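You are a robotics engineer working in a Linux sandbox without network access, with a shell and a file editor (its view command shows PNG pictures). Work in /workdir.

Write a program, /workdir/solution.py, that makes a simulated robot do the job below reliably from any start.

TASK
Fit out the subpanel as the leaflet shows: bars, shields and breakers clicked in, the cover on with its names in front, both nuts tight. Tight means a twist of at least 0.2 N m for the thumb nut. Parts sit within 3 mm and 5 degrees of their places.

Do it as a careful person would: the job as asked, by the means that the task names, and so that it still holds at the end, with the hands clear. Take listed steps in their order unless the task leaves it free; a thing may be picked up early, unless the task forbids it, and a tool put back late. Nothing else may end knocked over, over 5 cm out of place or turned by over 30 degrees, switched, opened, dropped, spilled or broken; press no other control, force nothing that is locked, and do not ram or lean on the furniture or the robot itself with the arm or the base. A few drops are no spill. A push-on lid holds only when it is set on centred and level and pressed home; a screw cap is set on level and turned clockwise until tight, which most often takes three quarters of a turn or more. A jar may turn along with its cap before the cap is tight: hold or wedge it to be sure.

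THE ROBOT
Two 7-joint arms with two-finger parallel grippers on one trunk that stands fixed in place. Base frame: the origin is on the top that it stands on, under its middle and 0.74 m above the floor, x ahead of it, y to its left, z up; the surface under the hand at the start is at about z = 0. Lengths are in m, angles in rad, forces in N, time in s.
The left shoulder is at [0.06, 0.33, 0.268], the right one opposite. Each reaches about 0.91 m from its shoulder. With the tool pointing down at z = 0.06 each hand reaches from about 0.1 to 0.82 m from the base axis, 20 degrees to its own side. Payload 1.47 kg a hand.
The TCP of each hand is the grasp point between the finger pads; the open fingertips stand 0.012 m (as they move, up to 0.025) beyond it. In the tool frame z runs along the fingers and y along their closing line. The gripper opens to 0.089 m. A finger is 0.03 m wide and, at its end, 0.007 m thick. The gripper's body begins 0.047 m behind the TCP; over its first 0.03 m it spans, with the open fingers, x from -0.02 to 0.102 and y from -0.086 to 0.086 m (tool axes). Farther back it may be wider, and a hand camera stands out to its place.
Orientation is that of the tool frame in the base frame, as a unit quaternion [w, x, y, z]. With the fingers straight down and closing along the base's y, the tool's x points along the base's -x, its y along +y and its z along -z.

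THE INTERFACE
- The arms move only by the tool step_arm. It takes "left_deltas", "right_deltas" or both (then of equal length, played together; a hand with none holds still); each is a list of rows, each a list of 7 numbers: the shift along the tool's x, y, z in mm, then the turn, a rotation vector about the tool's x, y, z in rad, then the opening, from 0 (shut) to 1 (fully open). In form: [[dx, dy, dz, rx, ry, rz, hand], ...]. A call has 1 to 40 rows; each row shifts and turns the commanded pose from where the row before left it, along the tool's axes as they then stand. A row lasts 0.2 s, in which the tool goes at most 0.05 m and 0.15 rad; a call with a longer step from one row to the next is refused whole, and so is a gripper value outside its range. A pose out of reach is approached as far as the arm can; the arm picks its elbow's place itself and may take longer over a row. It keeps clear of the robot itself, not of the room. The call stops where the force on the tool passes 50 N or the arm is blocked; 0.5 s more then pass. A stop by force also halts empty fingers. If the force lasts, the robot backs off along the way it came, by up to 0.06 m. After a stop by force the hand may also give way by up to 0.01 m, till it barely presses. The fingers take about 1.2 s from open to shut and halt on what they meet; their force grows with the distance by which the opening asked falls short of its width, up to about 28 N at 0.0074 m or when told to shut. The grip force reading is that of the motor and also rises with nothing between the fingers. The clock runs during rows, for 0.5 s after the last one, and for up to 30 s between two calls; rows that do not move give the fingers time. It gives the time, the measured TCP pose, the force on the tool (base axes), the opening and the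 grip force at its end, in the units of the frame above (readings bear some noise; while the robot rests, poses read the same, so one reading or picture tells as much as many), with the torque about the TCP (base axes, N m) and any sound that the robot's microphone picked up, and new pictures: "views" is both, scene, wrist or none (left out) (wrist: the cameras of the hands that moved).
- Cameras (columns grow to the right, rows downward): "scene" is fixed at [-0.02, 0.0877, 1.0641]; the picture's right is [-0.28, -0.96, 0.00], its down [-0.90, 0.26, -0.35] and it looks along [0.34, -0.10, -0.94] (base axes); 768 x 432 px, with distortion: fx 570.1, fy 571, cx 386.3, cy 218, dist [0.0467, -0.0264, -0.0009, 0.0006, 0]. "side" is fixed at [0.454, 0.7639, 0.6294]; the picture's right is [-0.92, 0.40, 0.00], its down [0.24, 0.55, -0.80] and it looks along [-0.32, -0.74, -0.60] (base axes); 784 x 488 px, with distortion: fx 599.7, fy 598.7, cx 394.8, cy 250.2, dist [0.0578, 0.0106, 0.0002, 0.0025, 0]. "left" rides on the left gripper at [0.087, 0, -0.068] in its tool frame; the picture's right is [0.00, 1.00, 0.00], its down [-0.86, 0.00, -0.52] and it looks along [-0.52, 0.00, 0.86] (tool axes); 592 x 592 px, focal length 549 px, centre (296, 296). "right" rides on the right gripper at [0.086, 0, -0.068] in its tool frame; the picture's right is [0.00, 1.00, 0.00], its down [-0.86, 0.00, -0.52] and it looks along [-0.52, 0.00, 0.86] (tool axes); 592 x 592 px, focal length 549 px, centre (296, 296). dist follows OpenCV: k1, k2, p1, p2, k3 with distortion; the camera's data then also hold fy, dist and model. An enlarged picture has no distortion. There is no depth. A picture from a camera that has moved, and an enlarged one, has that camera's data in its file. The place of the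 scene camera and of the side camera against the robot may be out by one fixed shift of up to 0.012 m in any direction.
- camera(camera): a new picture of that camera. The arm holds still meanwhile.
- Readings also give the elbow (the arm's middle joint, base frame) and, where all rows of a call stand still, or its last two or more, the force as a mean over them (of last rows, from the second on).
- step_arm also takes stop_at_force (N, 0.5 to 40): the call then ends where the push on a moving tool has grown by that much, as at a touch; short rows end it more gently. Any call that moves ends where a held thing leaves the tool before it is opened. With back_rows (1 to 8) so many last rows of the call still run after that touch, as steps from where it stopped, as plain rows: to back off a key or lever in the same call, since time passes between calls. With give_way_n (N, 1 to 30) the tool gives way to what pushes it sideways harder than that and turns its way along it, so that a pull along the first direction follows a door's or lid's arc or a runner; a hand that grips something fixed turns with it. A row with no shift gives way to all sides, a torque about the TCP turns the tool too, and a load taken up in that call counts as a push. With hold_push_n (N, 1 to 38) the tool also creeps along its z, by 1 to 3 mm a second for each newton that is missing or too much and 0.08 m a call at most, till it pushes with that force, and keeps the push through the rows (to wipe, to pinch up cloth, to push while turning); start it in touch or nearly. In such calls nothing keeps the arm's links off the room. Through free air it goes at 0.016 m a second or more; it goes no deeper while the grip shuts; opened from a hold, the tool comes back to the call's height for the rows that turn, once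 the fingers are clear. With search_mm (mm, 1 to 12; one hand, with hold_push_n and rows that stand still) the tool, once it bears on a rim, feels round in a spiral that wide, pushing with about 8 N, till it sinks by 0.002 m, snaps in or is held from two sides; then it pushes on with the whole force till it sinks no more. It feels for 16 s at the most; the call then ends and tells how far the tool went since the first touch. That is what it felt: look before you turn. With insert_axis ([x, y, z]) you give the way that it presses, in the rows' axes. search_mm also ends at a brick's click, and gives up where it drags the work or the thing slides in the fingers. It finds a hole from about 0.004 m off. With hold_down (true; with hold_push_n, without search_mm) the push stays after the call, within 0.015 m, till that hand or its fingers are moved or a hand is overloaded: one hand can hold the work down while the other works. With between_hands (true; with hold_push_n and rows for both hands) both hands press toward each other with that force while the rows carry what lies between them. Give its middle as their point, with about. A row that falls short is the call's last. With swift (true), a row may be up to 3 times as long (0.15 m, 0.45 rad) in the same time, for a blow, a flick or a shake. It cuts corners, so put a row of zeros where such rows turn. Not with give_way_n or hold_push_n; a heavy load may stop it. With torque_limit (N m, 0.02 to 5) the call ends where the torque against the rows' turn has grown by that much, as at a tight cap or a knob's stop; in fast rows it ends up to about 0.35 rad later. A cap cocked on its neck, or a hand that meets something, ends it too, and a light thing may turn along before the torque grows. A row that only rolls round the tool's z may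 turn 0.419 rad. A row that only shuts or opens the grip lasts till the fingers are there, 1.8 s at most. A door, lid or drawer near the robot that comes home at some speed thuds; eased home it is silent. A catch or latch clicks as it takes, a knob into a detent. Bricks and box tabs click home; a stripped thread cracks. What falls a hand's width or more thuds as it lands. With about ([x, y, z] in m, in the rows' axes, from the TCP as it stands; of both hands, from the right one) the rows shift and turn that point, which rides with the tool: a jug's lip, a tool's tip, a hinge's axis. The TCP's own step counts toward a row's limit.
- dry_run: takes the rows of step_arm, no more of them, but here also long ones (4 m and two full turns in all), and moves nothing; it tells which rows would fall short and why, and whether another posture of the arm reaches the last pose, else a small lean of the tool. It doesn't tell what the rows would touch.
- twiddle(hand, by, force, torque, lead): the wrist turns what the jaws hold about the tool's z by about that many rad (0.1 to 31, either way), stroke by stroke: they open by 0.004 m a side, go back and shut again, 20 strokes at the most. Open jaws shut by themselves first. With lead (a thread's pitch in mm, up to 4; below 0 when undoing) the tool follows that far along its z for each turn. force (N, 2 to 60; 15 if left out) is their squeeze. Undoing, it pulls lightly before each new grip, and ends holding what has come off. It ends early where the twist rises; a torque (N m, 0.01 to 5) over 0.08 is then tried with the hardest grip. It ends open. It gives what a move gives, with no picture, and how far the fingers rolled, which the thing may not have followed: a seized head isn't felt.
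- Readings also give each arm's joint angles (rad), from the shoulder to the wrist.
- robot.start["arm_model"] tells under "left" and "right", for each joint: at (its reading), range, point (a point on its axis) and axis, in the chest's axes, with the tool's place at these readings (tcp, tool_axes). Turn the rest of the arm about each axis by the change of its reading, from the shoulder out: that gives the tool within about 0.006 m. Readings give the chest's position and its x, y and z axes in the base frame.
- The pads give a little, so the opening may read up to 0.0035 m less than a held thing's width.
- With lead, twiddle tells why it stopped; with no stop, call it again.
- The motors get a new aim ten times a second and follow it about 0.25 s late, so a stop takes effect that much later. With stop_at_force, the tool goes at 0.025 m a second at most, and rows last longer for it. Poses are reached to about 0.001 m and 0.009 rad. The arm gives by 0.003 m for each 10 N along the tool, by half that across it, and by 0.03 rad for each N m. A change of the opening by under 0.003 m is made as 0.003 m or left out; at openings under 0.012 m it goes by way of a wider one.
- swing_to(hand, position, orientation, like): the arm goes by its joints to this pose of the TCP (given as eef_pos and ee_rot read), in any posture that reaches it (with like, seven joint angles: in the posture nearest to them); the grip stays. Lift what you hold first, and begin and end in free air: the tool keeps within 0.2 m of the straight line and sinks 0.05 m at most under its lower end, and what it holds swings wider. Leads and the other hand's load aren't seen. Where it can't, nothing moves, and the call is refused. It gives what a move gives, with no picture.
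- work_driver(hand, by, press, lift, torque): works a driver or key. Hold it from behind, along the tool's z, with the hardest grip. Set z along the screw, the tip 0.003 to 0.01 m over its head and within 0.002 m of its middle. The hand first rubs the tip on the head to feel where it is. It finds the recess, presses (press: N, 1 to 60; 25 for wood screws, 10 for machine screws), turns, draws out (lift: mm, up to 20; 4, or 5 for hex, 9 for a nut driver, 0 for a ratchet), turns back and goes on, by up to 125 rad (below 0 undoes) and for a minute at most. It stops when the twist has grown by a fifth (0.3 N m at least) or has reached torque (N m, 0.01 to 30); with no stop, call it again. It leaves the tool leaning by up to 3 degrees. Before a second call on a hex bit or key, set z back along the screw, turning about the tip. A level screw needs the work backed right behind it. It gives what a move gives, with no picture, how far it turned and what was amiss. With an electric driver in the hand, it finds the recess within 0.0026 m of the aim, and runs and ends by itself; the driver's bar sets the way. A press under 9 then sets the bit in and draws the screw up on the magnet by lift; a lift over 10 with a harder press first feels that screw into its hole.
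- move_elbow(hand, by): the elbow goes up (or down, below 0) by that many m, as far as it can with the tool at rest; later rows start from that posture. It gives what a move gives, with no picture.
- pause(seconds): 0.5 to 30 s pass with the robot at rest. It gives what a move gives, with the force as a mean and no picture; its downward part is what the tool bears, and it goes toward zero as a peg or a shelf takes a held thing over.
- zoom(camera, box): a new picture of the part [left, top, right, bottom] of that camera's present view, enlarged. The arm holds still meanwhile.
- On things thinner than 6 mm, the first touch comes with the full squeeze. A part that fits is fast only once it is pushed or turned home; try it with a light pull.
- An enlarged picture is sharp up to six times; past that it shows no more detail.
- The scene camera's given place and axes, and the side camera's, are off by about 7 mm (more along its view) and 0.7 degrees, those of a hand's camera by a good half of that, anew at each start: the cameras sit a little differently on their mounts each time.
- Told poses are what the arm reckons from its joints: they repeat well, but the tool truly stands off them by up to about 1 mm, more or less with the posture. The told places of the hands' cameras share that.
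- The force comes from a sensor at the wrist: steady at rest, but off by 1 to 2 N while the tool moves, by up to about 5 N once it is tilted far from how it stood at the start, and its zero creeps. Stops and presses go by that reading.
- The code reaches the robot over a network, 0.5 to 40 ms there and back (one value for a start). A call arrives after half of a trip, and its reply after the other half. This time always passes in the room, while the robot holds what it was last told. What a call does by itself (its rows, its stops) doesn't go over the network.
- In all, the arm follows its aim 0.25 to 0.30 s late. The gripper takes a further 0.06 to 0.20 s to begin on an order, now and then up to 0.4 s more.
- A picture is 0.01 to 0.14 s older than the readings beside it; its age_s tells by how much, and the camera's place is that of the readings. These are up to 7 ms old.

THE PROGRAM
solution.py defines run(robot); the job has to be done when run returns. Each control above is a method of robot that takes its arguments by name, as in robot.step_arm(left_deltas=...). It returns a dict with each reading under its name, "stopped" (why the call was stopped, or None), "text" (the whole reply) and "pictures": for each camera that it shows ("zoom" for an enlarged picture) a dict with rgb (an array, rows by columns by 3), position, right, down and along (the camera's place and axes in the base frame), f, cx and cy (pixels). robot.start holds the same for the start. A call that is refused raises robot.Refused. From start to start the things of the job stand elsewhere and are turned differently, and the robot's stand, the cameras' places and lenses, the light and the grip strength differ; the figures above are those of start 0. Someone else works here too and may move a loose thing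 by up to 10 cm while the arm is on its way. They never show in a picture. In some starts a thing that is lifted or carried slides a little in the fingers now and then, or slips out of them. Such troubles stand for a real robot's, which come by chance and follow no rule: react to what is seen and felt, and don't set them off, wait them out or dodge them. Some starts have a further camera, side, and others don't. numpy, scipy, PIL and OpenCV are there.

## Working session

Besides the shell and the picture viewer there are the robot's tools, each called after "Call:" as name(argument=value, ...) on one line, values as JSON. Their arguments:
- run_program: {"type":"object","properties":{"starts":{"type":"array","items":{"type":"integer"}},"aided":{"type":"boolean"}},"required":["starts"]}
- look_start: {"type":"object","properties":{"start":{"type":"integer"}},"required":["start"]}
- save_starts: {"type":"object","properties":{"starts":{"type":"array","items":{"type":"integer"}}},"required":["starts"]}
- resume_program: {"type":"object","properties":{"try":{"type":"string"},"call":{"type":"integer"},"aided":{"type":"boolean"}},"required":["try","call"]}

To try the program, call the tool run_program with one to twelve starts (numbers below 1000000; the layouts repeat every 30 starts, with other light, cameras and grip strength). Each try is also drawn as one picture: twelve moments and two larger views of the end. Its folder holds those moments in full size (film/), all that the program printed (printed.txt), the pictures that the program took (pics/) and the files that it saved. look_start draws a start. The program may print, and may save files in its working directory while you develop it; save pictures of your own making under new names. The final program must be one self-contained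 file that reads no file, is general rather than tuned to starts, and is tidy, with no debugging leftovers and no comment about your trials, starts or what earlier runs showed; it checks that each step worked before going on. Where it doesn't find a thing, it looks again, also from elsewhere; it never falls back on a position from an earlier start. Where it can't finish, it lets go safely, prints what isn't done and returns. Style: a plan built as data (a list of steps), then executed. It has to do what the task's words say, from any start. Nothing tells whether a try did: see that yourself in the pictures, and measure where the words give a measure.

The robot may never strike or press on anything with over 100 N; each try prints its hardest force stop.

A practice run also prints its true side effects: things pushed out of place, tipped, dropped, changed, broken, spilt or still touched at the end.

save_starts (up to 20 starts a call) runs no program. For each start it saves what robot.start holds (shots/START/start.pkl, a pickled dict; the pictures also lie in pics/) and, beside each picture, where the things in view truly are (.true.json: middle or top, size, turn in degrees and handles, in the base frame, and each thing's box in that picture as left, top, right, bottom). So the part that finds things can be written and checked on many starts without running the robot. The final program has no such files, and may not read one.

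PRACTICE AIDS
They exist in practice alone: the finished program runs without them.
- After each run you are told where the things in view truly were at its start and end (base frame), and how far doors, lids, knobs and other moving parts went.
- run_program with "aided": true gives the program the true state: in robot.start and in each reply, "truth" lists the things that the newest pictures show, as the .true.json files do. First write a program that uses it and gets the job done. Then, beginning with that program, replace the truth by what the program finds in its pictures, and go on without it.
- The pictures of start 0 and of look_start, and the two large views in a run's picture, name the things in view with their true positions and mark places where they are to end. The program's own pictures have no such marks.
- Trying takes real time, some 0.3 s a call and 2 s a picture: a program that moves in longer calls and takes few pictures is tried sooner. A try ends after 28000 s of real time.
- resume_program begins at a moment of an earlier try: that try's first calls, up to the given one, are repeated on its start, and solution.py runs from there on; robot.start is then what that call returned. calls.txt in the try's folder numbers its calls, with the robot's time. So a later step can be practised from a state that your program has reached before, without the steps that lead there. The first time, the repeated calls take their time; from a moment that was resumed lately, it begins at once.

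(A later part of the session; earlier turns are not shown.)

```bash
cd /workdir && wc -l src/*.py && cat dev/build.sh && cat dev/debug.py && cat dev/t_full.py
```

```text
   98 src/a_geometry.py
  213 src/b_shapes.py
  295 src/c_vision.py
  316 src/c_vision2.py
  200 src/d_motion.py
  204 src/e_bench.py
  482 src/f_skills.py
  241 src/g_job.py
 2049 total
#!/bin/bash
cd /workdir; cat src/*.py > solution.py
if [ -n "$1" ]; then cat dev/debug.py dev/t_$1.py >> solution.py; fi
cat src/*.py > dev/sol.py; python3 -c "import ast;ast.parse(open('solution.py').read())"


# ---- development harness
import pickle as _pk, time as _tm, traceback as _tb
np.set_printoptions(precision=2, suppress=True, linewidth=200)
_LOG = []
def log(*a):
    with open('log.txt', 'a') as f: print(*a, file=f)
def fmt(p): return f"{p[:3,3].round(1)} r{(turn_of(p)/DEG).round(1)}"
def fstep(s): return f"{s[:3].round(2)} {(s[3:]/DEG).round(2)}"
class Spy:
    def __init__(s, r): s._r = r; s.start = r.start; s.Refused = r.Refused; s.n = 0; s.truth = r.start.get('truth')
    def __getattr__(s, name):
        fn = getattr(s._r, name)
        def call(**kw):
            s.n += 1
            try: r = fn(**kw)
            except s.Refused as e:
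                log(f'  #{s.n} {name} REFUSED', e); raise
            if r.get('truth'): s.truth = r['truth']
            opt = {k: v for k, v in kw.items() if 'deltas' not in k and k not in ('position', 'orientation', 'like', 'insert_axis')}
            side = kw.get('hand') or ('left' if 'left_deltas' in kw else 'right')
            extra = {k: str(v).split('; the commanded')[0].replace('the force on the tool changed by as much as was asked','touch') for k, v in r.items() if v and not k.startswith(('left_', 'right_', 'chest')) and 'joints allow' not in k and 'stopped in' not in k and k not in ('text', 'truth', 'pictures', 'time_s', 'taken')}
            if side + '_eef_pos' in r:
                log(f"  #{s.n} {name[:5]} {side[0]} t{r['time_s']} p{(np.array(r[side+'_eef_pos'])*1000).round(1)} F{r[side+'_force']} M{r[side+'_torque']} o{r[side+'_opening']*1000:.1f}/{r[side+'_finger_force']} q{np.array(r[side+'_joint angles'])}", opt or '', extra or '')
            else: log(f'  #{s.n} {name}', opt or '', extra or '')
            for p in r.get('pictures', {}).values(): p['call'] = s.n
            return r
        return call
NAMES={'subpanel box':'box','panel cover':'cover','lug shield':'lug shield','thumb nut':'thumb nut','neutral bar':'neutral bar','ground bar':'ground bar','fifteen amp breaker':'15 A breaker','twenty amp breaker':'20 A breaker','thirty amp breaker':'30 A breaker'}
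OBS=[]; _W=[]
_print=print
def print(*a,**k):
    _print(*a,**k)
    if 'file' not in k: log('!!',*a)
def terr(name,shape,pose):
    T=[t for t in (_W[0].robot.truth or []) if NAMES.get(t['name'])==name]; c=apply(pose,shape.middle)
    if not T: return ''
    t=min(T,key=lambda t:norm(np.array(t['centre'])*1000-c)); return f"ERR {(c-np.array(t['centre'])*1000).round(1)} tilt {t['tilt']}/{np.arccos(np.clip(pose[2,2],-1,1))/DEG:.0f}"
def wrap_(cls,name,before=None,after=None):
    fn=getattr(cls,name)
    def w(self,*a,**k):
        t0=_tm.process_time(); x=before(self,*a,**k) if before else None
        r=fn(self,*a,**k)
        if after: after(self,r,x,_tm.process_time()-t0,*a,**k)
        return r
    setattr(cls,name,w)
def _lk(s,v,x,t): v.call=s.robot.n; v.hand=[(a.opening,a.pose) for a in _W[0].arms]; OBS.append(dict(call=v.call,side=s.side,mount=s.mount,balance=s.balance,hand=v.hand,things=[(t.kind.name,t.pose,t.lost) for t in _W[0].bench.things],done=list(_DONE))); _pk.dump(OBS,open('obs.pkl','wb'))
_DONE=[]; _V=[0]
wrap_(Arm,'look',after=_lk)
wrap_(Thing,'attach',lambda s,p,seat:_DONE.append((p.kind.name,seat)))
wrap_(Mover,'__init__',after=lambda s,*a:_W.append(s))
wrap_(Fitter,'carry_out',lambda s,step:log('==',step.title,f'cpu {_tm.process_time():.0f}'))
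_examine=examine
def examine(views,kind,pose,doubt,screens):
    r=_examine(views,kind,pose,doubt,screens)
    if not _V[0]: log('   fit',kind.name,fstep(step_between(pose,r.pose)),f'{r.colour:.2f}/{r.support:.2f}',terr(kind.name,kind.shape,r.pose))
    return r
_sightings=sightings
def sightings(views,kind,solids,spot=None):
    g=_sightings(views,kind,solids,spot)
    while True:
        _V[0]+=1; q=next(g,None)
        if q: m=_examine(views,kind,q.pose,slack(.1,.1,.1,.1),solids)
        _V[0]-=1
        if q is None: return
        log('   seen',kind.name,[v.call for v in views],f'{q.certainty:.2f} {m.colour:.2f}/{m.support:.2f}',apply(q.pose,kind.shape.middle).round().astype(int),terr(kind.name,kind.shape,q.pose))
        yield q
wrap_(Mover,'locate',after=lambda s,r,x,t,v,q:log('   found' if not q.lost else '   still lost',q.kind.name,q.middle.round(1),terr(q.kind.name,q.shape,q.pose)))
wrap_(Bench,'verify',lambda s,v:[t for t in s.things if not t.lost],lambda s,r,x,t,v:[log('   missing',q.kind.name) for q in x if q.lost])
wrap_(Handler,'take',lambda s,arm,th,g,tool:log('  take',arm.side,th.kind.name,th.middle.round(),'w',g.width,'dir',g.tool[:3,2].round(2),f'cpu {_tm.process_time():.0f}'))
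wrap_(Handler,'hand_over',lambda s,g,t,p:log('  hand_over',fmt(p)))
wrap_(Handler,'set_down',lambda s,*a:log('  set_down'))
wrap_(Mover,'survey',after=lambda s,r,x,t:log('survey',f'{t:.0f}s',[k.name[:2] for k in r],[fmt(a.mount) for a in s.arms]))
_run=run
def run(robot):
    try: _run(Spy(robot))
    except Exception: log(_tb.format_exc()); raise
```

```bash
cd /workdir && cat src/d_motion.py
```

```text
# ---------------------------------------------------------------- arms

LENS = shift(86.7, 0, -68.4) @ turn(Y * -31.1 * DEG)
TOOL_GIVE, JOINT_GIVE = (0.15, 0.15, 0.3), 0.85e-6


class Chain:
    """The kinematics of one arm, for many poses at once."""

    def __init__(self, model, chest):
        self.at = np.array(model["at"])
        self.low, self.high = np.array(model["range"]).T
        self.axes = unit(np.array(model["axis"]))
        self.points = (np.array(model["point"]) + chest) * 1000
        self.tool = shift(*(np.array(model["tcp"]) + chest) * 1000)
        self.tool[:3, :3] = Rotation.from_matrix(np.array(model["tool_axes"]).T).as_matrix()
        self.shoulder = self.points[0]
        self.sense = np.sign(self.axes[0, 2])

    def forward(self, joints):
        """The tool's poses and the Jacobians."""
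        link = np.tile(np.eye(4), (len(joints), 1, 1))
        axes, points = [], []
        for axis, point, angles in zip(self.axes, self.points, (joints - self.at).T):
            axes.append(link[:, :3, :3] @ axis)
            points.append(link[:, :3, :3] @ point + link[:, :3, 3])
            hinge = np.tile(np.eye(4), (len(joints), 1, 1))
            hinge[:, :3, :3] = Rotation.from_rotvec(np.outer(angles, axis)).as_matrix()
            hinge[:, :3, 3] = point - hinge[:, :3, :3] @ point
            link = link @ hinge
        tools, axes = link @ self.tool, np.stack(axes, 1)
        levers = tools[:, None, :3, 3] - np.stack(points, 1)
        return tools, np.concatenate([np.cross(axes, levers), axes], 2).transpose(0, 2, 1)

    def bearing(self, tool):
        """The direction from the shoulder to the wrist, seen from above."""
        wrist = apply(tool, (0, 0, -247)) - self.shoulder
        return np.arctan2(wrist[1], wrist[0])

    def attitude(self, tool, roll=0.0):
        """The tool's lean and its heading, wound as the wrist is when rolled by about roll."""
        lean = swing(-Z, tool[:3, 2])
        ahead = -(turn(-lean) @ tool)[:3, 0]
        expected = np.pi + self.bearing(tool) - self.sense * roll
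        return lean, expected + wrap(np.arctan2(ahead[1], ahead[0]) - expected)

    def solve(self, tools):
        """Easy postures for these poses, and how strained they are (infinite out of reach)."""
        tools = np.array(tools)
        joints = np.tile([0.0, -0.3, 0.0, 2.2, 0.0, 1.2, 0.0], (len(tools), 1))
        for row, tool in zip(joints, tools):
            row[0] = self.sense * self.bearing(tool)
            row[6] = self.sense * (np.pi + self.bearing(tool) - self.attitude(tool)[1])
        scale = np.array([1, 1, 1, 250, 250, 250.0])
        ease = np.array([0, 0, 1, 0, 0.4, 0, 0])
        slack = np.array([0.3, 0.5, 0.3, 0.15, 0.3, 0.3, 0.3])
        for _ in range(25):
            reached, jacobians = self.forward(joints)
            miss = np.c_[tools[:, :3, 3] - reached[:, :3, 3],
                         turn_of(tools @ inverse(reached))] * scale
            jacobians = jacobians * scale[:, None]
            over = joints - np.clip(joints, self.low + slack, self.high - slack)
            stiffness = 0.5 + ease + 30 * (over != 0)
            normal = jacobians.transpose(0, 2, 1) @ jacobians + stiffness[:, None] * np.eye(7)
            pull = np.einsum("nij,ni->nj", jacobians, miss) - ease * joints - 30 * over
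            step = np.linalg.solve(normal, pull[..., None])[..., 0]
            joints += step / np.maximum(1, np.abs(step).max(1, keepdims=True) / 0.4)
        strain = (ease * joints ** 2).sum(1) + 2 * ((over / slack) ** 2).sum(1)
        strain += (2 * ramp(joints[:, 3], 1.2, 0.7) ** 2 + ramp(joints[:, 5], 0.25, -0.1)
                   + 0.05 * joints[:, 6] ** 2)
        good = (norm(miss, axis=1) < 1) & (np.abs(over) < 0.75 * slack).all(1)
        return joints, np.where(good & (joints[:, 3] > 0.7), strain, np.inf)


class Arm:
    """One arm with its gripper and camera."""

    def __init__(self, robot, side):
        self.robot, self.side, self.reply = robot, side, robot.start
        self.chain = Chain(robot.start["arm_model"][side], robot.start["chest position"])
        self.asked = self.opening
        self.mount, self.balance = np.eye(4), np.ones(3)
        self.sign = np.sign(self.chain.shoulder[1])
        self.load = self.grip = None
        self.clicked = False
        self.setbacks = []

    def reading(self, name):
        return np.array(self.reply[f"{self.side}_{name}"], float)

    @property
    def pose(self):
        pose = shift(*self.reading("eef_pos") * 1000)
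        pose[:3, :3] = Rotation.from_quat(np.roll(self.reading("ee_rot"), -1)).as_matrix()
        return pose

    @property
    def opening(self):
        return float(self.reading("opening")) * 1000

    @property
    def joints(self):
        return self.reading("joint angles")

    @property
    def solid(self):
        return hand_shape(round(self.opening)), self.pose

    def call(self, control, **arguments):
        """Runs one of the robot's controls; tells why it was stopped, if it was."""
        try:
            self.reply = control(**arguments)
        except self.robot.Refused as refusal:
            return f"refused: {refusal}"
        self.clicked |= any(sound in str(self.reply.get("heard")) for sound in ("snap", "click"))
        return self.reply["stopped"]

    def look(self):
        """A view from the hand at rest, with the camera's place reckoned from the tool's."""
        self.call(self.robot.pause, seconds=0.5)
        picture = self.robot.camera(camera=self.side)["pictures"][self.side]
        position = (self.pose @ LENS)[:3, 3] / 1000
        return View({**picture, "position": position}, self.mount, [self.solid], self.balance)

    def path(self, goals, stride=35.0, twist=0.13):
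        """Poses a row apart through the goals, turning the way that the wrist has room for."""
        poses, joints = [self.pose], self.joints
        lean, heading = self.chain.attitude(poses[0], joints[6] + joints[4] * np.cos(joints[5]))
        for goal in goals:
            origin = poses[-1][:3, 3]
            new_lean, new_heading = self.chain.attitude(goal)
            way = goal[:3, 3] - origin
            if abs(wrap(new_heading - heading)) < 0.3 and norm(way[:2]) < 60:
                new_heading = heading + wrap(new_heading - heading)
            angle = norm(new_lean - lean) + abs(new_heading - heading)
            count = int(max(norm(way) / stride, angle / twist)) + 1
            poses += [shift(*(origin + share * way)) @ turn(lean + share * (new_lean - lean))
                      @ turn(Z * (heading + share * (new_heading - heading))) @ DOWN
                      for share in np.arange(1, count + 1) / count]
            lean, heading = new_lean, new_heading
        return poses

    def rows(self, poses):
        steps = [inverse(start) @ end for start, end in zip(poses, poses[1:])]
        hand = np.clip(self.asked / FULL_OPENING, 0, 1)
        return [np.r_[step[:3, 3], turn_of(step), hand].tolist() for step in steps]

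    def still(self, count):
        return self.rows([np.eye(4)] * (count + 1))

    def play(self, rows, **options):
        for first in range(0, len(rows), 40):
            deltas = {f"{self.side}_deltas": rows[first:first + 40]}
            stopped = self.call(self.robot.step_arm, **deltas, **options)
            if stopped:
                return stopped
        return None

    def move(self, *goals, stride=35.0, **options):
        return self.play(self.rows(self.path(goals, stride)), **options)

    def open_to(self, opening):
        if opening != self.asked:
            self.asked = opening
            self.play(self.still(1))

    def press(self, forces):
        """Presses straight down, ever harder till it clicks, and eases off again.

        The aim allows for how the arm gives.
        """
        axes, levers = self.pose[:3, :3], self.chain.forward(self.joints[None])[1][0, :3]
        way = -unit((axes * TOOL_GIVE @ axes.T + JOINT_GIVE * levers @ levers.T)[2])

        def push(force):
            return self.play(self.still(6), hold_push_n=float(min(-force * way[2], 38)),
                             insert_axis=(way @ axes).tolist())

        for force in forces:
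            if self.clicked or push(force):
                break
        push(1.7)

    def feel_in(self):
        """Feels round in a spiral till the load sinks in."""
        self.play(self.still(10), hold_push_n=10, search_mm=4,
                  insert_axis=(-self.pose[2, :3]).tolist())

    def swing_to(self, goal, joints):
        attitude = np.roll(Rotation.from_matrix(goal[:3, :3]).as_quat(), 1)
        return self.call(self.robot.swing_to, hand=self.side, like=joints.tolist(),
                         position=(goal[:3, 3] / 1000).tolist(), orientation=attitude.tolist())


def viewpoint(target, distance, heading, slant):
    """The tool pose from which the hand camera sees the target, slant off the vertical."""
    return (shift(*target) @ turn(Z * heading) @ turn(Y * -slant) @ DOWN
            @ shift(z=-distance) @ inverse(LENS))
```

```bash
cd /workdir && cat src/f_skills.py
```

```text
# ---------------------------------------------------------------- moving and looking

MID_BENCH = np.array([360.0, 0.0])


class Mover:
    """Moves the hands about the bench and keeps its picture of the bench up to date."""

    def __init__(self, robot):
        self.robot = robot
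        self.arms = [Arm(robot, "left"), Arm(robot, "right")]
        self.bench = Bench(self.arms)
        self.aimed = None

    def check(self, arm, stopped=None):
        """Keeps track of the load after a move, and raises Trouble if the move went wrong."""
        thing = arm.load
        if thing:
            thing.pose = arm.pose @ inverse(arm.grip.tool)
            if abs(arm.opening - arm.grip.width) > 4.5:
                thing.lost, arm.load = True, None
                raise Trouble(f"the {thing.kind.name} is not in the fingers")
        if stopped:
            raise Trouble(f"the {arm.side} arm was stopped ({stopped})")

    def move(self, arm, *goals, **options):
        self.check(arm, arm.move(*goals, **options))
        if norm((arm.pose - goals[-1])[:3, 3]) > 10:
            raise Trouble(f"the {arm.side} hand fell short")

    def routes(self, arm, goal):
        """Lists of poses to swing through, the more direct ones first."""
        offsets = (0, 0), (50, 0), (110, 0), (20, 100), (190, 0), (100, 100)
        for start, end, detour in sorted(itertools.product(offsets, offsets, (0, 150)),
                                         key=lambda choice: np.hstack(choice).sum()):
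            stops = [shift(*inward * unit(MID_BENCH - pose[:2, 3]), rise) @ pose
                     for pose, (rise, inward) in ((arm.pose, start), (goal, end))]
            if detour:
                heading = np.mean([arm.chain.attitude(stop)[1] for stop in stops])
                middle = (stops[0][1, 3] + stops[1][1, 3]) / 2
                stops.insert(1, shift(370, middle, 260) @ turn(Z * heading) @ DOWN)
            postures, strains = arm.chain.solve(stops)
            if not any(start):
                postures[0], strains[0] = arm.joints, 0
            if np.isfinite(strains).all():
                yield stops, postures

    def free_route(self, arm, goal):
        """The most direct route that keeps clear of everything."""
        hand, at = self.bench.other(arm).solid
        points = np.vstack([self.bench.points(arm, arm.load), apply(at, hand.skin)])
        at_ends = np.array(list(self.bench.room_along(arm, [arm.pose, goal], points))) - 2

        def clear(tools, wanted):
            away = norm(np.array(tools)[:, None, :3, 3] - [arm.pose[:3, 3], goal[:3, 3]], axis=2)
            needs = (at_ends + away * wanted / 150).min(1).clip(None, wanted)
            return all(map(np.greater, self.bench.room_along(arm, tools, points), needs))

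        step = step_between(arm.pose, goal)
        if norm(step[:3]) < 150 and norm(step[3:]) < 0.3 and clear(arm.path([goal], 15), 20):
            return [goal], [arm.joints]
        for wanted in (20, 8):
            for stops, postures in self.routes(arm, goal):
                legs = [np.linspace(start, end, int(np.abs(end - start).max() / 0.06) + 2)
                        for start, end in zip(postures, postures[1:])]
                tools = [*np.linspace(arm.pose, stops[0], 6), *np.linspace(stops[-1], goal, 6),
                         *arm.chain.forward(np.vstack(legs))[0]]
                if clear(tools, wanted):
                    return stops, postures
        raise NoWay(f"the {arm.side} hand has no free way")

    def travel(self, arm, goal):
        """Takes the hand through free air to a pose."""
        stops, postures = self.free_route(arm, goal)
        if not np.allclose(stops[0], arm.pose):
            self.check(arm, arm.move(stops[0], stride=25))
        for stop, joints in zip(stops[1:], postures[1:]):
            self.swing_to(arm, stop, joints)
        if norm((arm.pose - goal)[:3, 3]) > 5:
            self.move(arm, goal)

    def swing_to(self, arm, goal, joints, halvings=3):
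        """Swings to a posture, in legs so nearly straight that the robot makes no detour."""
        tools = arm.chain.forward(np.linspace(arm.joints, joints, 9))[0]
        bow = (tools - np.linspace(tools[0], tools[-1], 9))[:, :3, 3]
        if norm(bow, axis=1).max() < 130 and bow[:, 2].min() > -25:
            stopped = arm.swing_to(goal, joints)
            if not str(stopped).startswith("refused"):
                self.check(arm, stopped)
                return
        if halvings:
            self.swing_to(arm, tools[4], (arm.joints + joints) / 2, halvings - 1)
            self.swing_to(arm, goal, joints, halvings - 1)
        else:
            self.move(arm, goal, stride=15)

    def rise(self, arm, height):
        if arm.pose[2, 3] < height - 5:
            self.check(arm, arm.move(shift(z=height - arm.pose[2, 3]) @ arm.pose, stride=20))

    def park(self, arm):
        """Takes a hand out of the other's way; a load stays over the table."""
        x, y, z = (330, 470, 200) if arm.load else (170, 700, 230)
        rest = shift(x, arm.sign * y, z) @ turn(Z * (180 + arm.sign * 60) * DEG) @ DOWN
        if norm(step_between(arm.pose, rest)) > 20:
            self.travel(arm, rest)

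    def observe(self, arm, target, distance, slant, bearings):
        """Views of a target from as many of these bearings, in degrees, as the arm can take."""
        self.park(self.bench.other(arm))
        if not arm.load:
            arm.open_to(FULL_OPENING)
        facing = np.pi + arm.chain.bearing(shift(*target) @ DOWN)
        for bearing in bearings:
            tool = viewpoint(target, distance, facing + arm.sign * bearing * DEG, slant * DEG)
            if (np.isfinite(arm.chain.solve([tool])[1][0])
                    and min(self.bench.room_along(arm, [tool], self.bench.points(arm, arm.load))) > 15):
                with contextlib.suppress(NoWay):
                    self.travel(arm, tool)
                    yield arm.look()

    def scout(self, target):
        """The free arm that is nearest to a target."""
        return min(self.arms, key=lambda arm: (bool(arm.load), norm(target - arm.chain.shoulder)))

    def scan(self, spot):
        """Pairs of views, first of a spot and then of all the bench from there outward."""
        sweep = lattice((300, 130, 470), (0, 250, -250, 500, -500), 0)
        for target in [spot * (1, 1, 0), *sorted(sweep, key=lambda at: norm(at - spot))]:
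            looks = self.observe(self.scout(target), target, 430, 12, (-90, 45, 135, 0, 90))
            views = list(itertools.islice(looks, 2))
            if views:
                yield views

    def locate(self, views, thing):
        """Looks for a lost thing in some views, and from close by where they leave a doubt."""
        def on_board():
            height = apply(pose, thing.shape.skin)[:, 2].min()
            return (np.abs(pose[2, :3]).max() > np.cos(3 * DEG)
                    and (thing.kind is COVER or abs(height - BOARD) < 2.5))

        certainty, pose = self.bench.sighting(views, thing.kind)
        if certainty > POSSIBLE and not (certainty > SURE and on_board()):
            middle, distance = apply(pose, thing.shape.middle), 220 + thing.shape.radius
            looks = self.observe(self.scout(middle), middle, distance, 20, (-120, 0, 120, 60, -60))
            close = list(itertools.islice(looks, 3))
            certainty, pose = self.bench.sighting((close + views)[:3], thing.kind, middle)
        if certainty > LIKELY:
            thing.pose, thing.lost = pose, False
        elif thing.seat is not None:
            match = examine(views, thing.kind, thing.seat, slack(1, 1, 1, 1), self.bench.solids())
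            thing.pose, thing.lost = thing.seat, not present(match)
        thing.seat = None

    def hunt(self, spot):
        """Checks the things round a spot and finds the lost ones; gives the last views."""
        for views in self.scan(spot):
            self.bench.verify(views)
            for thing in self.bench.lost:
                self.locate(views, thing)
            if not self.bench.lost:
                return views
        raise Trouble("not found: " + ", ".join(thing.kind.name for thing in self.bench.lost))

    def survey(self):
        """Finds all things, calibrates the hand cameras on the box and reads the leaflet."""
        bench = self.bench = Bench(self.arms)
        for arm in self.arms:
            x, _, z = arm.pose[:3, 3]
            arm.move(shift(min(0, 380 - x), 0, max(0, 300 - z)) @ arm.pose)
        box = self.find_box()
        order = self.read_leaflet()
        sides = [COVER, GROUND_BAR, NEUTRAL_BAR], order + 2 * [SHIELD, NUT]
        for arm, kinds in zip(self.arms, sides):
            self.calibrate(arm)
            spot = np.array([290, box.pose[1, 3] + arm.sign * 290, 0])
            bench.things += [Thing(kind, shift(*spot), lost=True) for kind in kinds]
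            bench.views += self.hunt(spot)
        spot = 480, box.pose[1, 3] - 330, 0
        bench.views += self.observe(self.arms[1], spot, 430, 20, (-90, 90))
        bench.fixtures = np.vstack([bench.fixtures, find_cloth(bench.views, bench.solids())])
        return order

    def find_box(self):
        box = Thing(BOX, shift(310, 20), lost=True)
        self.bench.things.append(box)
        for view in itertools.chain.from_iterable(self.scan(box.middle)):
            certainty, pose = self.bench.sighting([view], BOX)
            if certainty > LIKELY:
                box.pose, box.lost = pose, False
                return box
        raise Trouble("the box is not to be seen")

    def calibrate(self, arm):
        """Measures on the box how a camera sits on its hand and how it tints colours."""
        box = self.bench.box
        views = list(self.observe(arm, box.middle - 15 * Z, 300, 25, (-135, -45, 45, 135)))
        if len(views) < 3:
            raise Trouble(f"the {arm.side} hand cannot look round the box")
        arm.balance = white_balance(views, box.pose)
        guesses = [next(sightings([view], BOX, [], box.middle)).pose for view in views]
        mount, pose = fit_mount(views, BOX_SHAPE, guesses)
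        supports = [fit([view], BOX_SHAPE, pose, slack(0.5, 0.5, 0.1, 0.1)).support for view in views]
        if np.mean(supports) < 0.55:
            raise Trouble(f"the views of the {arm.side} camera do not agree")
        arm.mount, box.pose = mount, pose
        self.bench.views += views

    def read_leaflet(self):
        """Finds the leaflet behind the box and reads the order of the breakers from it."""
        arm, middle = self.arms[0], self.bench.box.pose[1, 3]
        self.park(self.bench.other(arm))
        for aside in (-40, -120, 40, -240, 160):
            self.travel(arm, viewpoint((540, middle + aside, 100), 480, 0, 40 * DEG))
            view = arm.look()
            white_balance([view], self.bench.box.pose)
            for certainty, pose in sightings([view], LEAFLET, self.bench.solids()):
                order = read_order(view, pose)
                if order and certainty > LIKELY:
                    self.bench.things.append(Thing(LEAFLET, pose))
                    return order
        raise Trouble("the leaflet could not be read")

    def match(self, view, thing, doubts):
        """The best match near a thing's pose; a turned lookalike has to be clearly better."""
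        screens = self.bench.solids(thing)
        matches = [(examine([view], thing.kind, thing.pose @ flip, doubt, screens), 0.12 * i + 0.02 * j)
                   for i, flip in enumerate([np.eye(4), *thing.kind.lookalikes])
                   for j, doubt in enumerate(doubts)]
        return max(matches, key=lambda entry: merit(entry[0]) - entry[1])[0]

    def sight(self, view, thing, doubt):
        """Checks that a thing is about where it should be, and notes its pose exactly."""
        best = self.match(view, thing, [share * doubt for share in (0.6, 1, 1.5)])
        screens = self.bench.solids(thing)
        if not present(best):
            thing.lost = not self.bench.held(thing)
            raise Trouble(f"the {thing.kind.name} is not where it was")
        if best.support < 0.7 and not self.bench.held(thing):
            certainty, pose = next(sightings([view], thing.kind, screens, thing.middle))
            rival = examine([view], thing.kind, pose, doubt, screens)
            if certainty > LIKELY and merit(rival) > merit(best) + 0.15:
                best = rival
        self.bench.note(thing, best.pose)

    def sight_box(self, view):
        self.sight(view, self.bench.box, slack(1.5, 1, 0.2, 0.7))


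# ---------------------------------------------------------------- handling

HAND_OVER_COST, SET_DOWN_COST = 3.0, 14.0


class Handler(Mover):
    """Takes things up and changes the grip on them until they can go to their seats."""

    def take(self, arm, thing, grip, tool):
        """Looks closely at a thing, then grips it."""
        arm.open_to(grip.width + GAP)
        self.aimed = arm, tool
        self.travel(arm, tool @ shift(z=-STANDOFF))
        view, before = arm.look(), thing.pose
        view.screens.append(self.bench.other(arm).solid)
        self.sight(view, thing, slack(2, 2, 1, 3))
        change = thing.pose @ inverse(before)
        if norm(turn_of(change)) > 0.3 or norm(apply(change, thing.middle) - thing.middle) > 12:
            raise Trouble(f"the {thing.kind.name} lies another way")
        self.move(arm, change @ tool @ shift(z=-45))
        touched = arm.move(change @ tool, stride=4, stop_at_force=8)
        if norm((arm.pose - change @ tool)[:3, 3]) > 7.5:
            raise Trouble(f"the fingers did not get round the {thing.kind.name}")
        if touched:
            arm.move(shift(z=0.5) @ arm.pose)
        arm.open_to(0)
        arm.load, arm.grip = thing, grip._replace(tool=inverse(thing.pose) @ arm.pose)
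        self.check(arm)

    def gauge(self, arm, view):
        """Measures how the load sits in the fingers; it may have slid."""
        thing = arm.load
        best = self.match(view, thing, [slack_in(arm.pose, (slide, 0.6, slide), (1, 2 * slide, 1))
                                        for slide in (1, 2.5, 5)])
        if best.support > 0.35:
            self.bench.note(thing, best.pose)

    def let_go(self, arm):
        arm.open_to(arm.grip.width + GAP)
        arm.load = None
        self.move(arm, arm.pose @ shift(z=-STANDOFF), stride=20)

    def seat_cost(self, arm, thing, grip, seat):
        """How awkward it is to bring a thing to its seat in this grip."""
        if grip.tool[2, 2] > -np.cos(32 * DEG):
            return np.inf
        return self.bench.best_tool(arm, thing, grip, seat)[0]

    def meetings(self, giver, thing, given, taken):
        """Poses of a thing in the air at which both hands have it, each from its own side."""
        ahead = unit(given.tool[:3, 2] - taken.tool[:3, 2])
        up = -unit(given.tool[:3, 2] + taken.tool[:3, 2] - 1e-3 * given.tool[:3, 0])
        axes = shift(*thing.shape.middle)
        axes[:3, :3] = np.stack([ahead, np.cross(up, ahead), up], 1)
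        choices = lattice((280, 360), (0, 190), (0, 25), (0, -35, 35), (0, -15, 15))
        return [shift(x, giver.sign * y, 180) @ turn(Y * lean * DEG)
                @ turn(Z * (heading - giver.sign * 90) * DEG) @ turn(Y * tilt * DEG) @ inverse(axes)
                for x, y, lean, heading, tilt in choices]

    def plan_hand_over(self, giver, thing, given, seat):
        """The cost, the other hand's grip and the thing's pose for a hand-over."""
        taker, best = self.bench.other(giver), (np.inf, None, None)
        in_the_way = apply(given.tool, hand_shape(round(given.width + GAP)).skin)
        for taken in thing.kind.grips:
            if (not taken.firm or taken.penalty >= best[0]
                    or given.tool[:3, 2] @ taken.tool[:3, 2] > 0.35):
                continue
            cost = taken.penalty + crowding(taken.tool, taken.width, in_the_way)
            if cost < best[0]:
                cost += self.seat_cost(taker, thing, taken, seat)
            if cost >= best[0]:
                continue
            poses = np.array(self.meetings(giver, thing, given, taken))
            hands = (giver, given), (taker, taken)
            strains = sum(arm.chain.solve(poses @ grip.tool @ way)[1] / 4
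                          for arm, grip in hands for way in APPROACH[::3])
            strains += ramp(norm((poses[:, :3, 3] - self.bench.box.middle)[:, :2], axis=1), 200, 120)
            for i in np.argsort(strains):
                if cost + strains[i] < best[0] and all(
                        crowding(poses[i] @ grip.tool, grip.width,
                                 self.bench.points(arm, thing), BOARD) < 0.2 for arm, grip in hands):
                    best = cost + strains[i], taken, poses[i]
        return best

    def hand_over(self, giver, taken, pose):
        thing, taker = giver.load, self.bench.other(giver)
        self.travel(giver, pose @ giver.grip.tool)
        self.gauge(giver, giver.look())
        self.take(taker, thing, taken, thing.pose @ taken.tool)
        self.let_go(giver)
        self.park(giver)

    def placements(self, arm):
        """Tool poses that put the load on a free spot, the upright and easy ones first.

        Where a finger's corner stands out below the load, it is let go just over the table.
        """
        thing, grip, options = arm.load, arm.grip, []
        points = self.bench.points(arm, thing)
        for rank, spot in enumerate(itertools.islice(self.bench.free_spots(arm, thing), 4)):
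            for stance in thing.kind.stances:
                centred = stance @ shift(*-thing.shape.middle)
                rest = shift(z=-apply(centred, thing.shape.skin)[:, 2].min()) @ centred
                poses = [shift(*spot) @ heading @ rest @ twin
                         for heading in twins(24) for twin in thing.kind.twins]
                for tools in np.array_split(poses @ grip.tool, 4):
                    lifts = np.clip(3 - hand_height(tools, grip.width), 0, 11)
                    tools[:, 2, 3] += lifts
                    cost, i = easiest(arm, tools, grip.width, points, 0)
                    options.append((cost + rank / 2 + lifts[i] / 4 - 12 * stance[2, 2], tools[i]))
        return [tool for cost, tool in sorted(options, key=first) if np.isfinite(cost)]

    def best_stopover(self, arm, tools, seat):
        """The one of some placements from which the load has the easiest way on to its seat."""
        best = np.inf, tools[0]
        for tool in tools[:16]:
            arm.load.pose = tool @ inverse(arm.grip.tool)
            best = min(best, (self.plan_pick([arm.load], seat)[0], tool), key=first)
            if best[0] < SET_DOWN_COST:
                break
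        return best[1]

    def set_down(self, arm, seat=None):
        """Puts the load down; with a seat, such that it has an easy way on to that."""
        thing, tools = arm.load, self.placements(arm)
        if not tools:
            raise Trouble(f"there is no free spot for the {thing.kind.name}")
        tool = tools[0] if seat is None else self.best_stopover(arm, tools, seat)
        self.check(arm)
        self.park(self.bench.other(arm))
        self.aimed = arm, tool
        self.travel(arm, shift(z=STANDOFF) @ tool)
        self.move(arm, shift(z=BOARD + 4) @ tool, stride=4, stop_at_force=8)
        arm.move(shift(z=-2) @ tool, stride=0.7, stop_at_force=4)
        self.check(arm)
        fall = thing.points[:, 2].min() - hand_height(arm.pose, arm.opening)
        thing.pose = shift(z=-max(fall, 0)) @ thing.pose
        self.let_go(arm)
        self.sight(arm.look(), thing, slack(2, 2, 1, 3))

    def drag(self, thing):
        """Draws a thing out of a tight spot with the shut fingertips on top of it."""
        heights = thing.points[:, 2]
        top = shift(*thing.points[heights > heights.max() - 2, :2].mean(0), heights.max())
        top[:3, :3] = self.bench.box.pose[:3, :3]
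        tools = [top @ heading @ DOWN @ shift(*offset) for heading in twins(12)
                 for offset in lattice((0, -11, 11), (0, -5, 5), -tip_reach(0))]
        points = self.bench.points(self.arms[0], thing)
        points = points[(points[:, 2] > heights.min() + 2) & (norm(points - top[:3, 3], axis=1) < 250)]

        def jam(way):
            gaps = [thing.shape.near(thing.pose, points - way * share, 20)[1]
                    for share in (0.3, 0.6, 1)]
            return ramp(gaps[-1], 20, 0).sum() + 20 * ramp(np.concatenate(gaps), 0, -3).sum()

        ways = sorted((apply(heading, length * top[:3, 0])
                       for heading in twins(16) for length in (7, 15, 30)), key=jam)
        for way, arm in itertools.product(ways[:8], self.arms):
            swept = np.vstack([points - way * share for share in (0, 0.5, 1)])
            cost, i = easiest(arm, tools, 0, swept, 0)
            if np.isfinite(cost):
                self.touch(arm, tools[i])
                pressed = shift(z=-1.5) @ arm.pose
                arm.move(pressed, shift(*way) @ pressed, stride=1, stop_at_force=8)
                self.rise(arm, 170)
                thing.lost, thing.drags = True, thing.drags + 1
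                self.hunt(thing.middle)
                return
        raise Trouble(f"no finger reaches the {thing.kind.name}")

    def touch(self, arm, tool):
        """Lowers the shut fingers on to something; tells whether they met it."""
        self.park(self.bench.other(arm))
        self.aimed = arm, tool
        arm.open_to(0)
        self.travel(arm, shift(z=STANDOFF) @ tool)
        return (arm.move(shift(z=5) @ tool, stride=4, stop_at_force=6)
                or arm.move(shift(z=-4) @ tool, stride=0.7, stop_at_force=3))

    def plan_pick(self, things, seat, spare=False):
        """The least cost to get one of the things to the seat, and how to take it up for that."""
        ways = []
        for thing, arm in itertools.product(things, self.arms):
            for grip in self.bench.open_grips(arm, thing) if spare else thing.kind.grips:
                cost, tool = self.bench.best_tool(arm, thing, grip, thing.pose)
                ways.append((cost + grip.penalty, arm, thing, grip, tool))
        least, best = np.inf, None
        for cost, arm, thing, grip, tool in sorted(ways, key=first):
            if cost >= least:
                break
            regrips = 1.5 - uprightness(thing.kind, grip) / 2
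            onward = min(SET_DOWN_COST * regrips, self.seat_cost(arm, thing, grip, seat))
            if HAND_OVER_COST < min(onward, least - cost):
                onward = min(onward, HAND_OVER_COST + self.plan_hand_over(arm, thing, grip, seat)[0])
            if cost + onward < least:
                least, best = cost + onward, (arm, thing, grip, tool)
        return least, best

    def pick(self, kind, seat):
        """Takes up a thing of this kind; one that has fallen into the box comes first."""
        while True:
            things = [thing for thing in self.bench.all(kind) if self.bench.in_box(thing)]
            things = things or self.bench.all(kind)
            way = self.plan_pick(things, seat)[1] or self.plan_pick(things, seat, spare=True)[1]
            if way:
                break
            if things[0].drags >= 5:
                raise Trouble(f"no grip reaches the {kind.name}")
            self.drag(things[0])
        arm = way[0]
        self.park(self.bench.other(arm))
        self.take(*way)
        if arm.move(shift(z=10) @ arm.pose, stride=2, stop_at_force=9):
            self.check(arm)
            self.let_go(arm)
            raise Trouble(f"the {kind.name} is stuck")
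        self.rise(arm, arm.pose[2, 3] + STANDOFF - 10)
        return arm

    def fetch(self, kind, seat):
        """Gets a thing of this kind into a hand that can bring it to the seat."""
        for _ in range(5):
            arm = next((arm for arm in self.arms if arm.load), None) or self.pick(kind, seat)
            if np.isfinite(self.seat_cost(arm, arm.load, arm.grip, seat)):
                return arm
            cost, taken, pose = self.plan_hand_over(arm, arm.load, arm.grip, seat)
            if np.isfinite(cost):
                self.hand_over(arm, taken, pose)
            else:
                self.set_down(arm, seat)
        raise Trouble(f"no grip on the {kind.name} reaches its seat")
```

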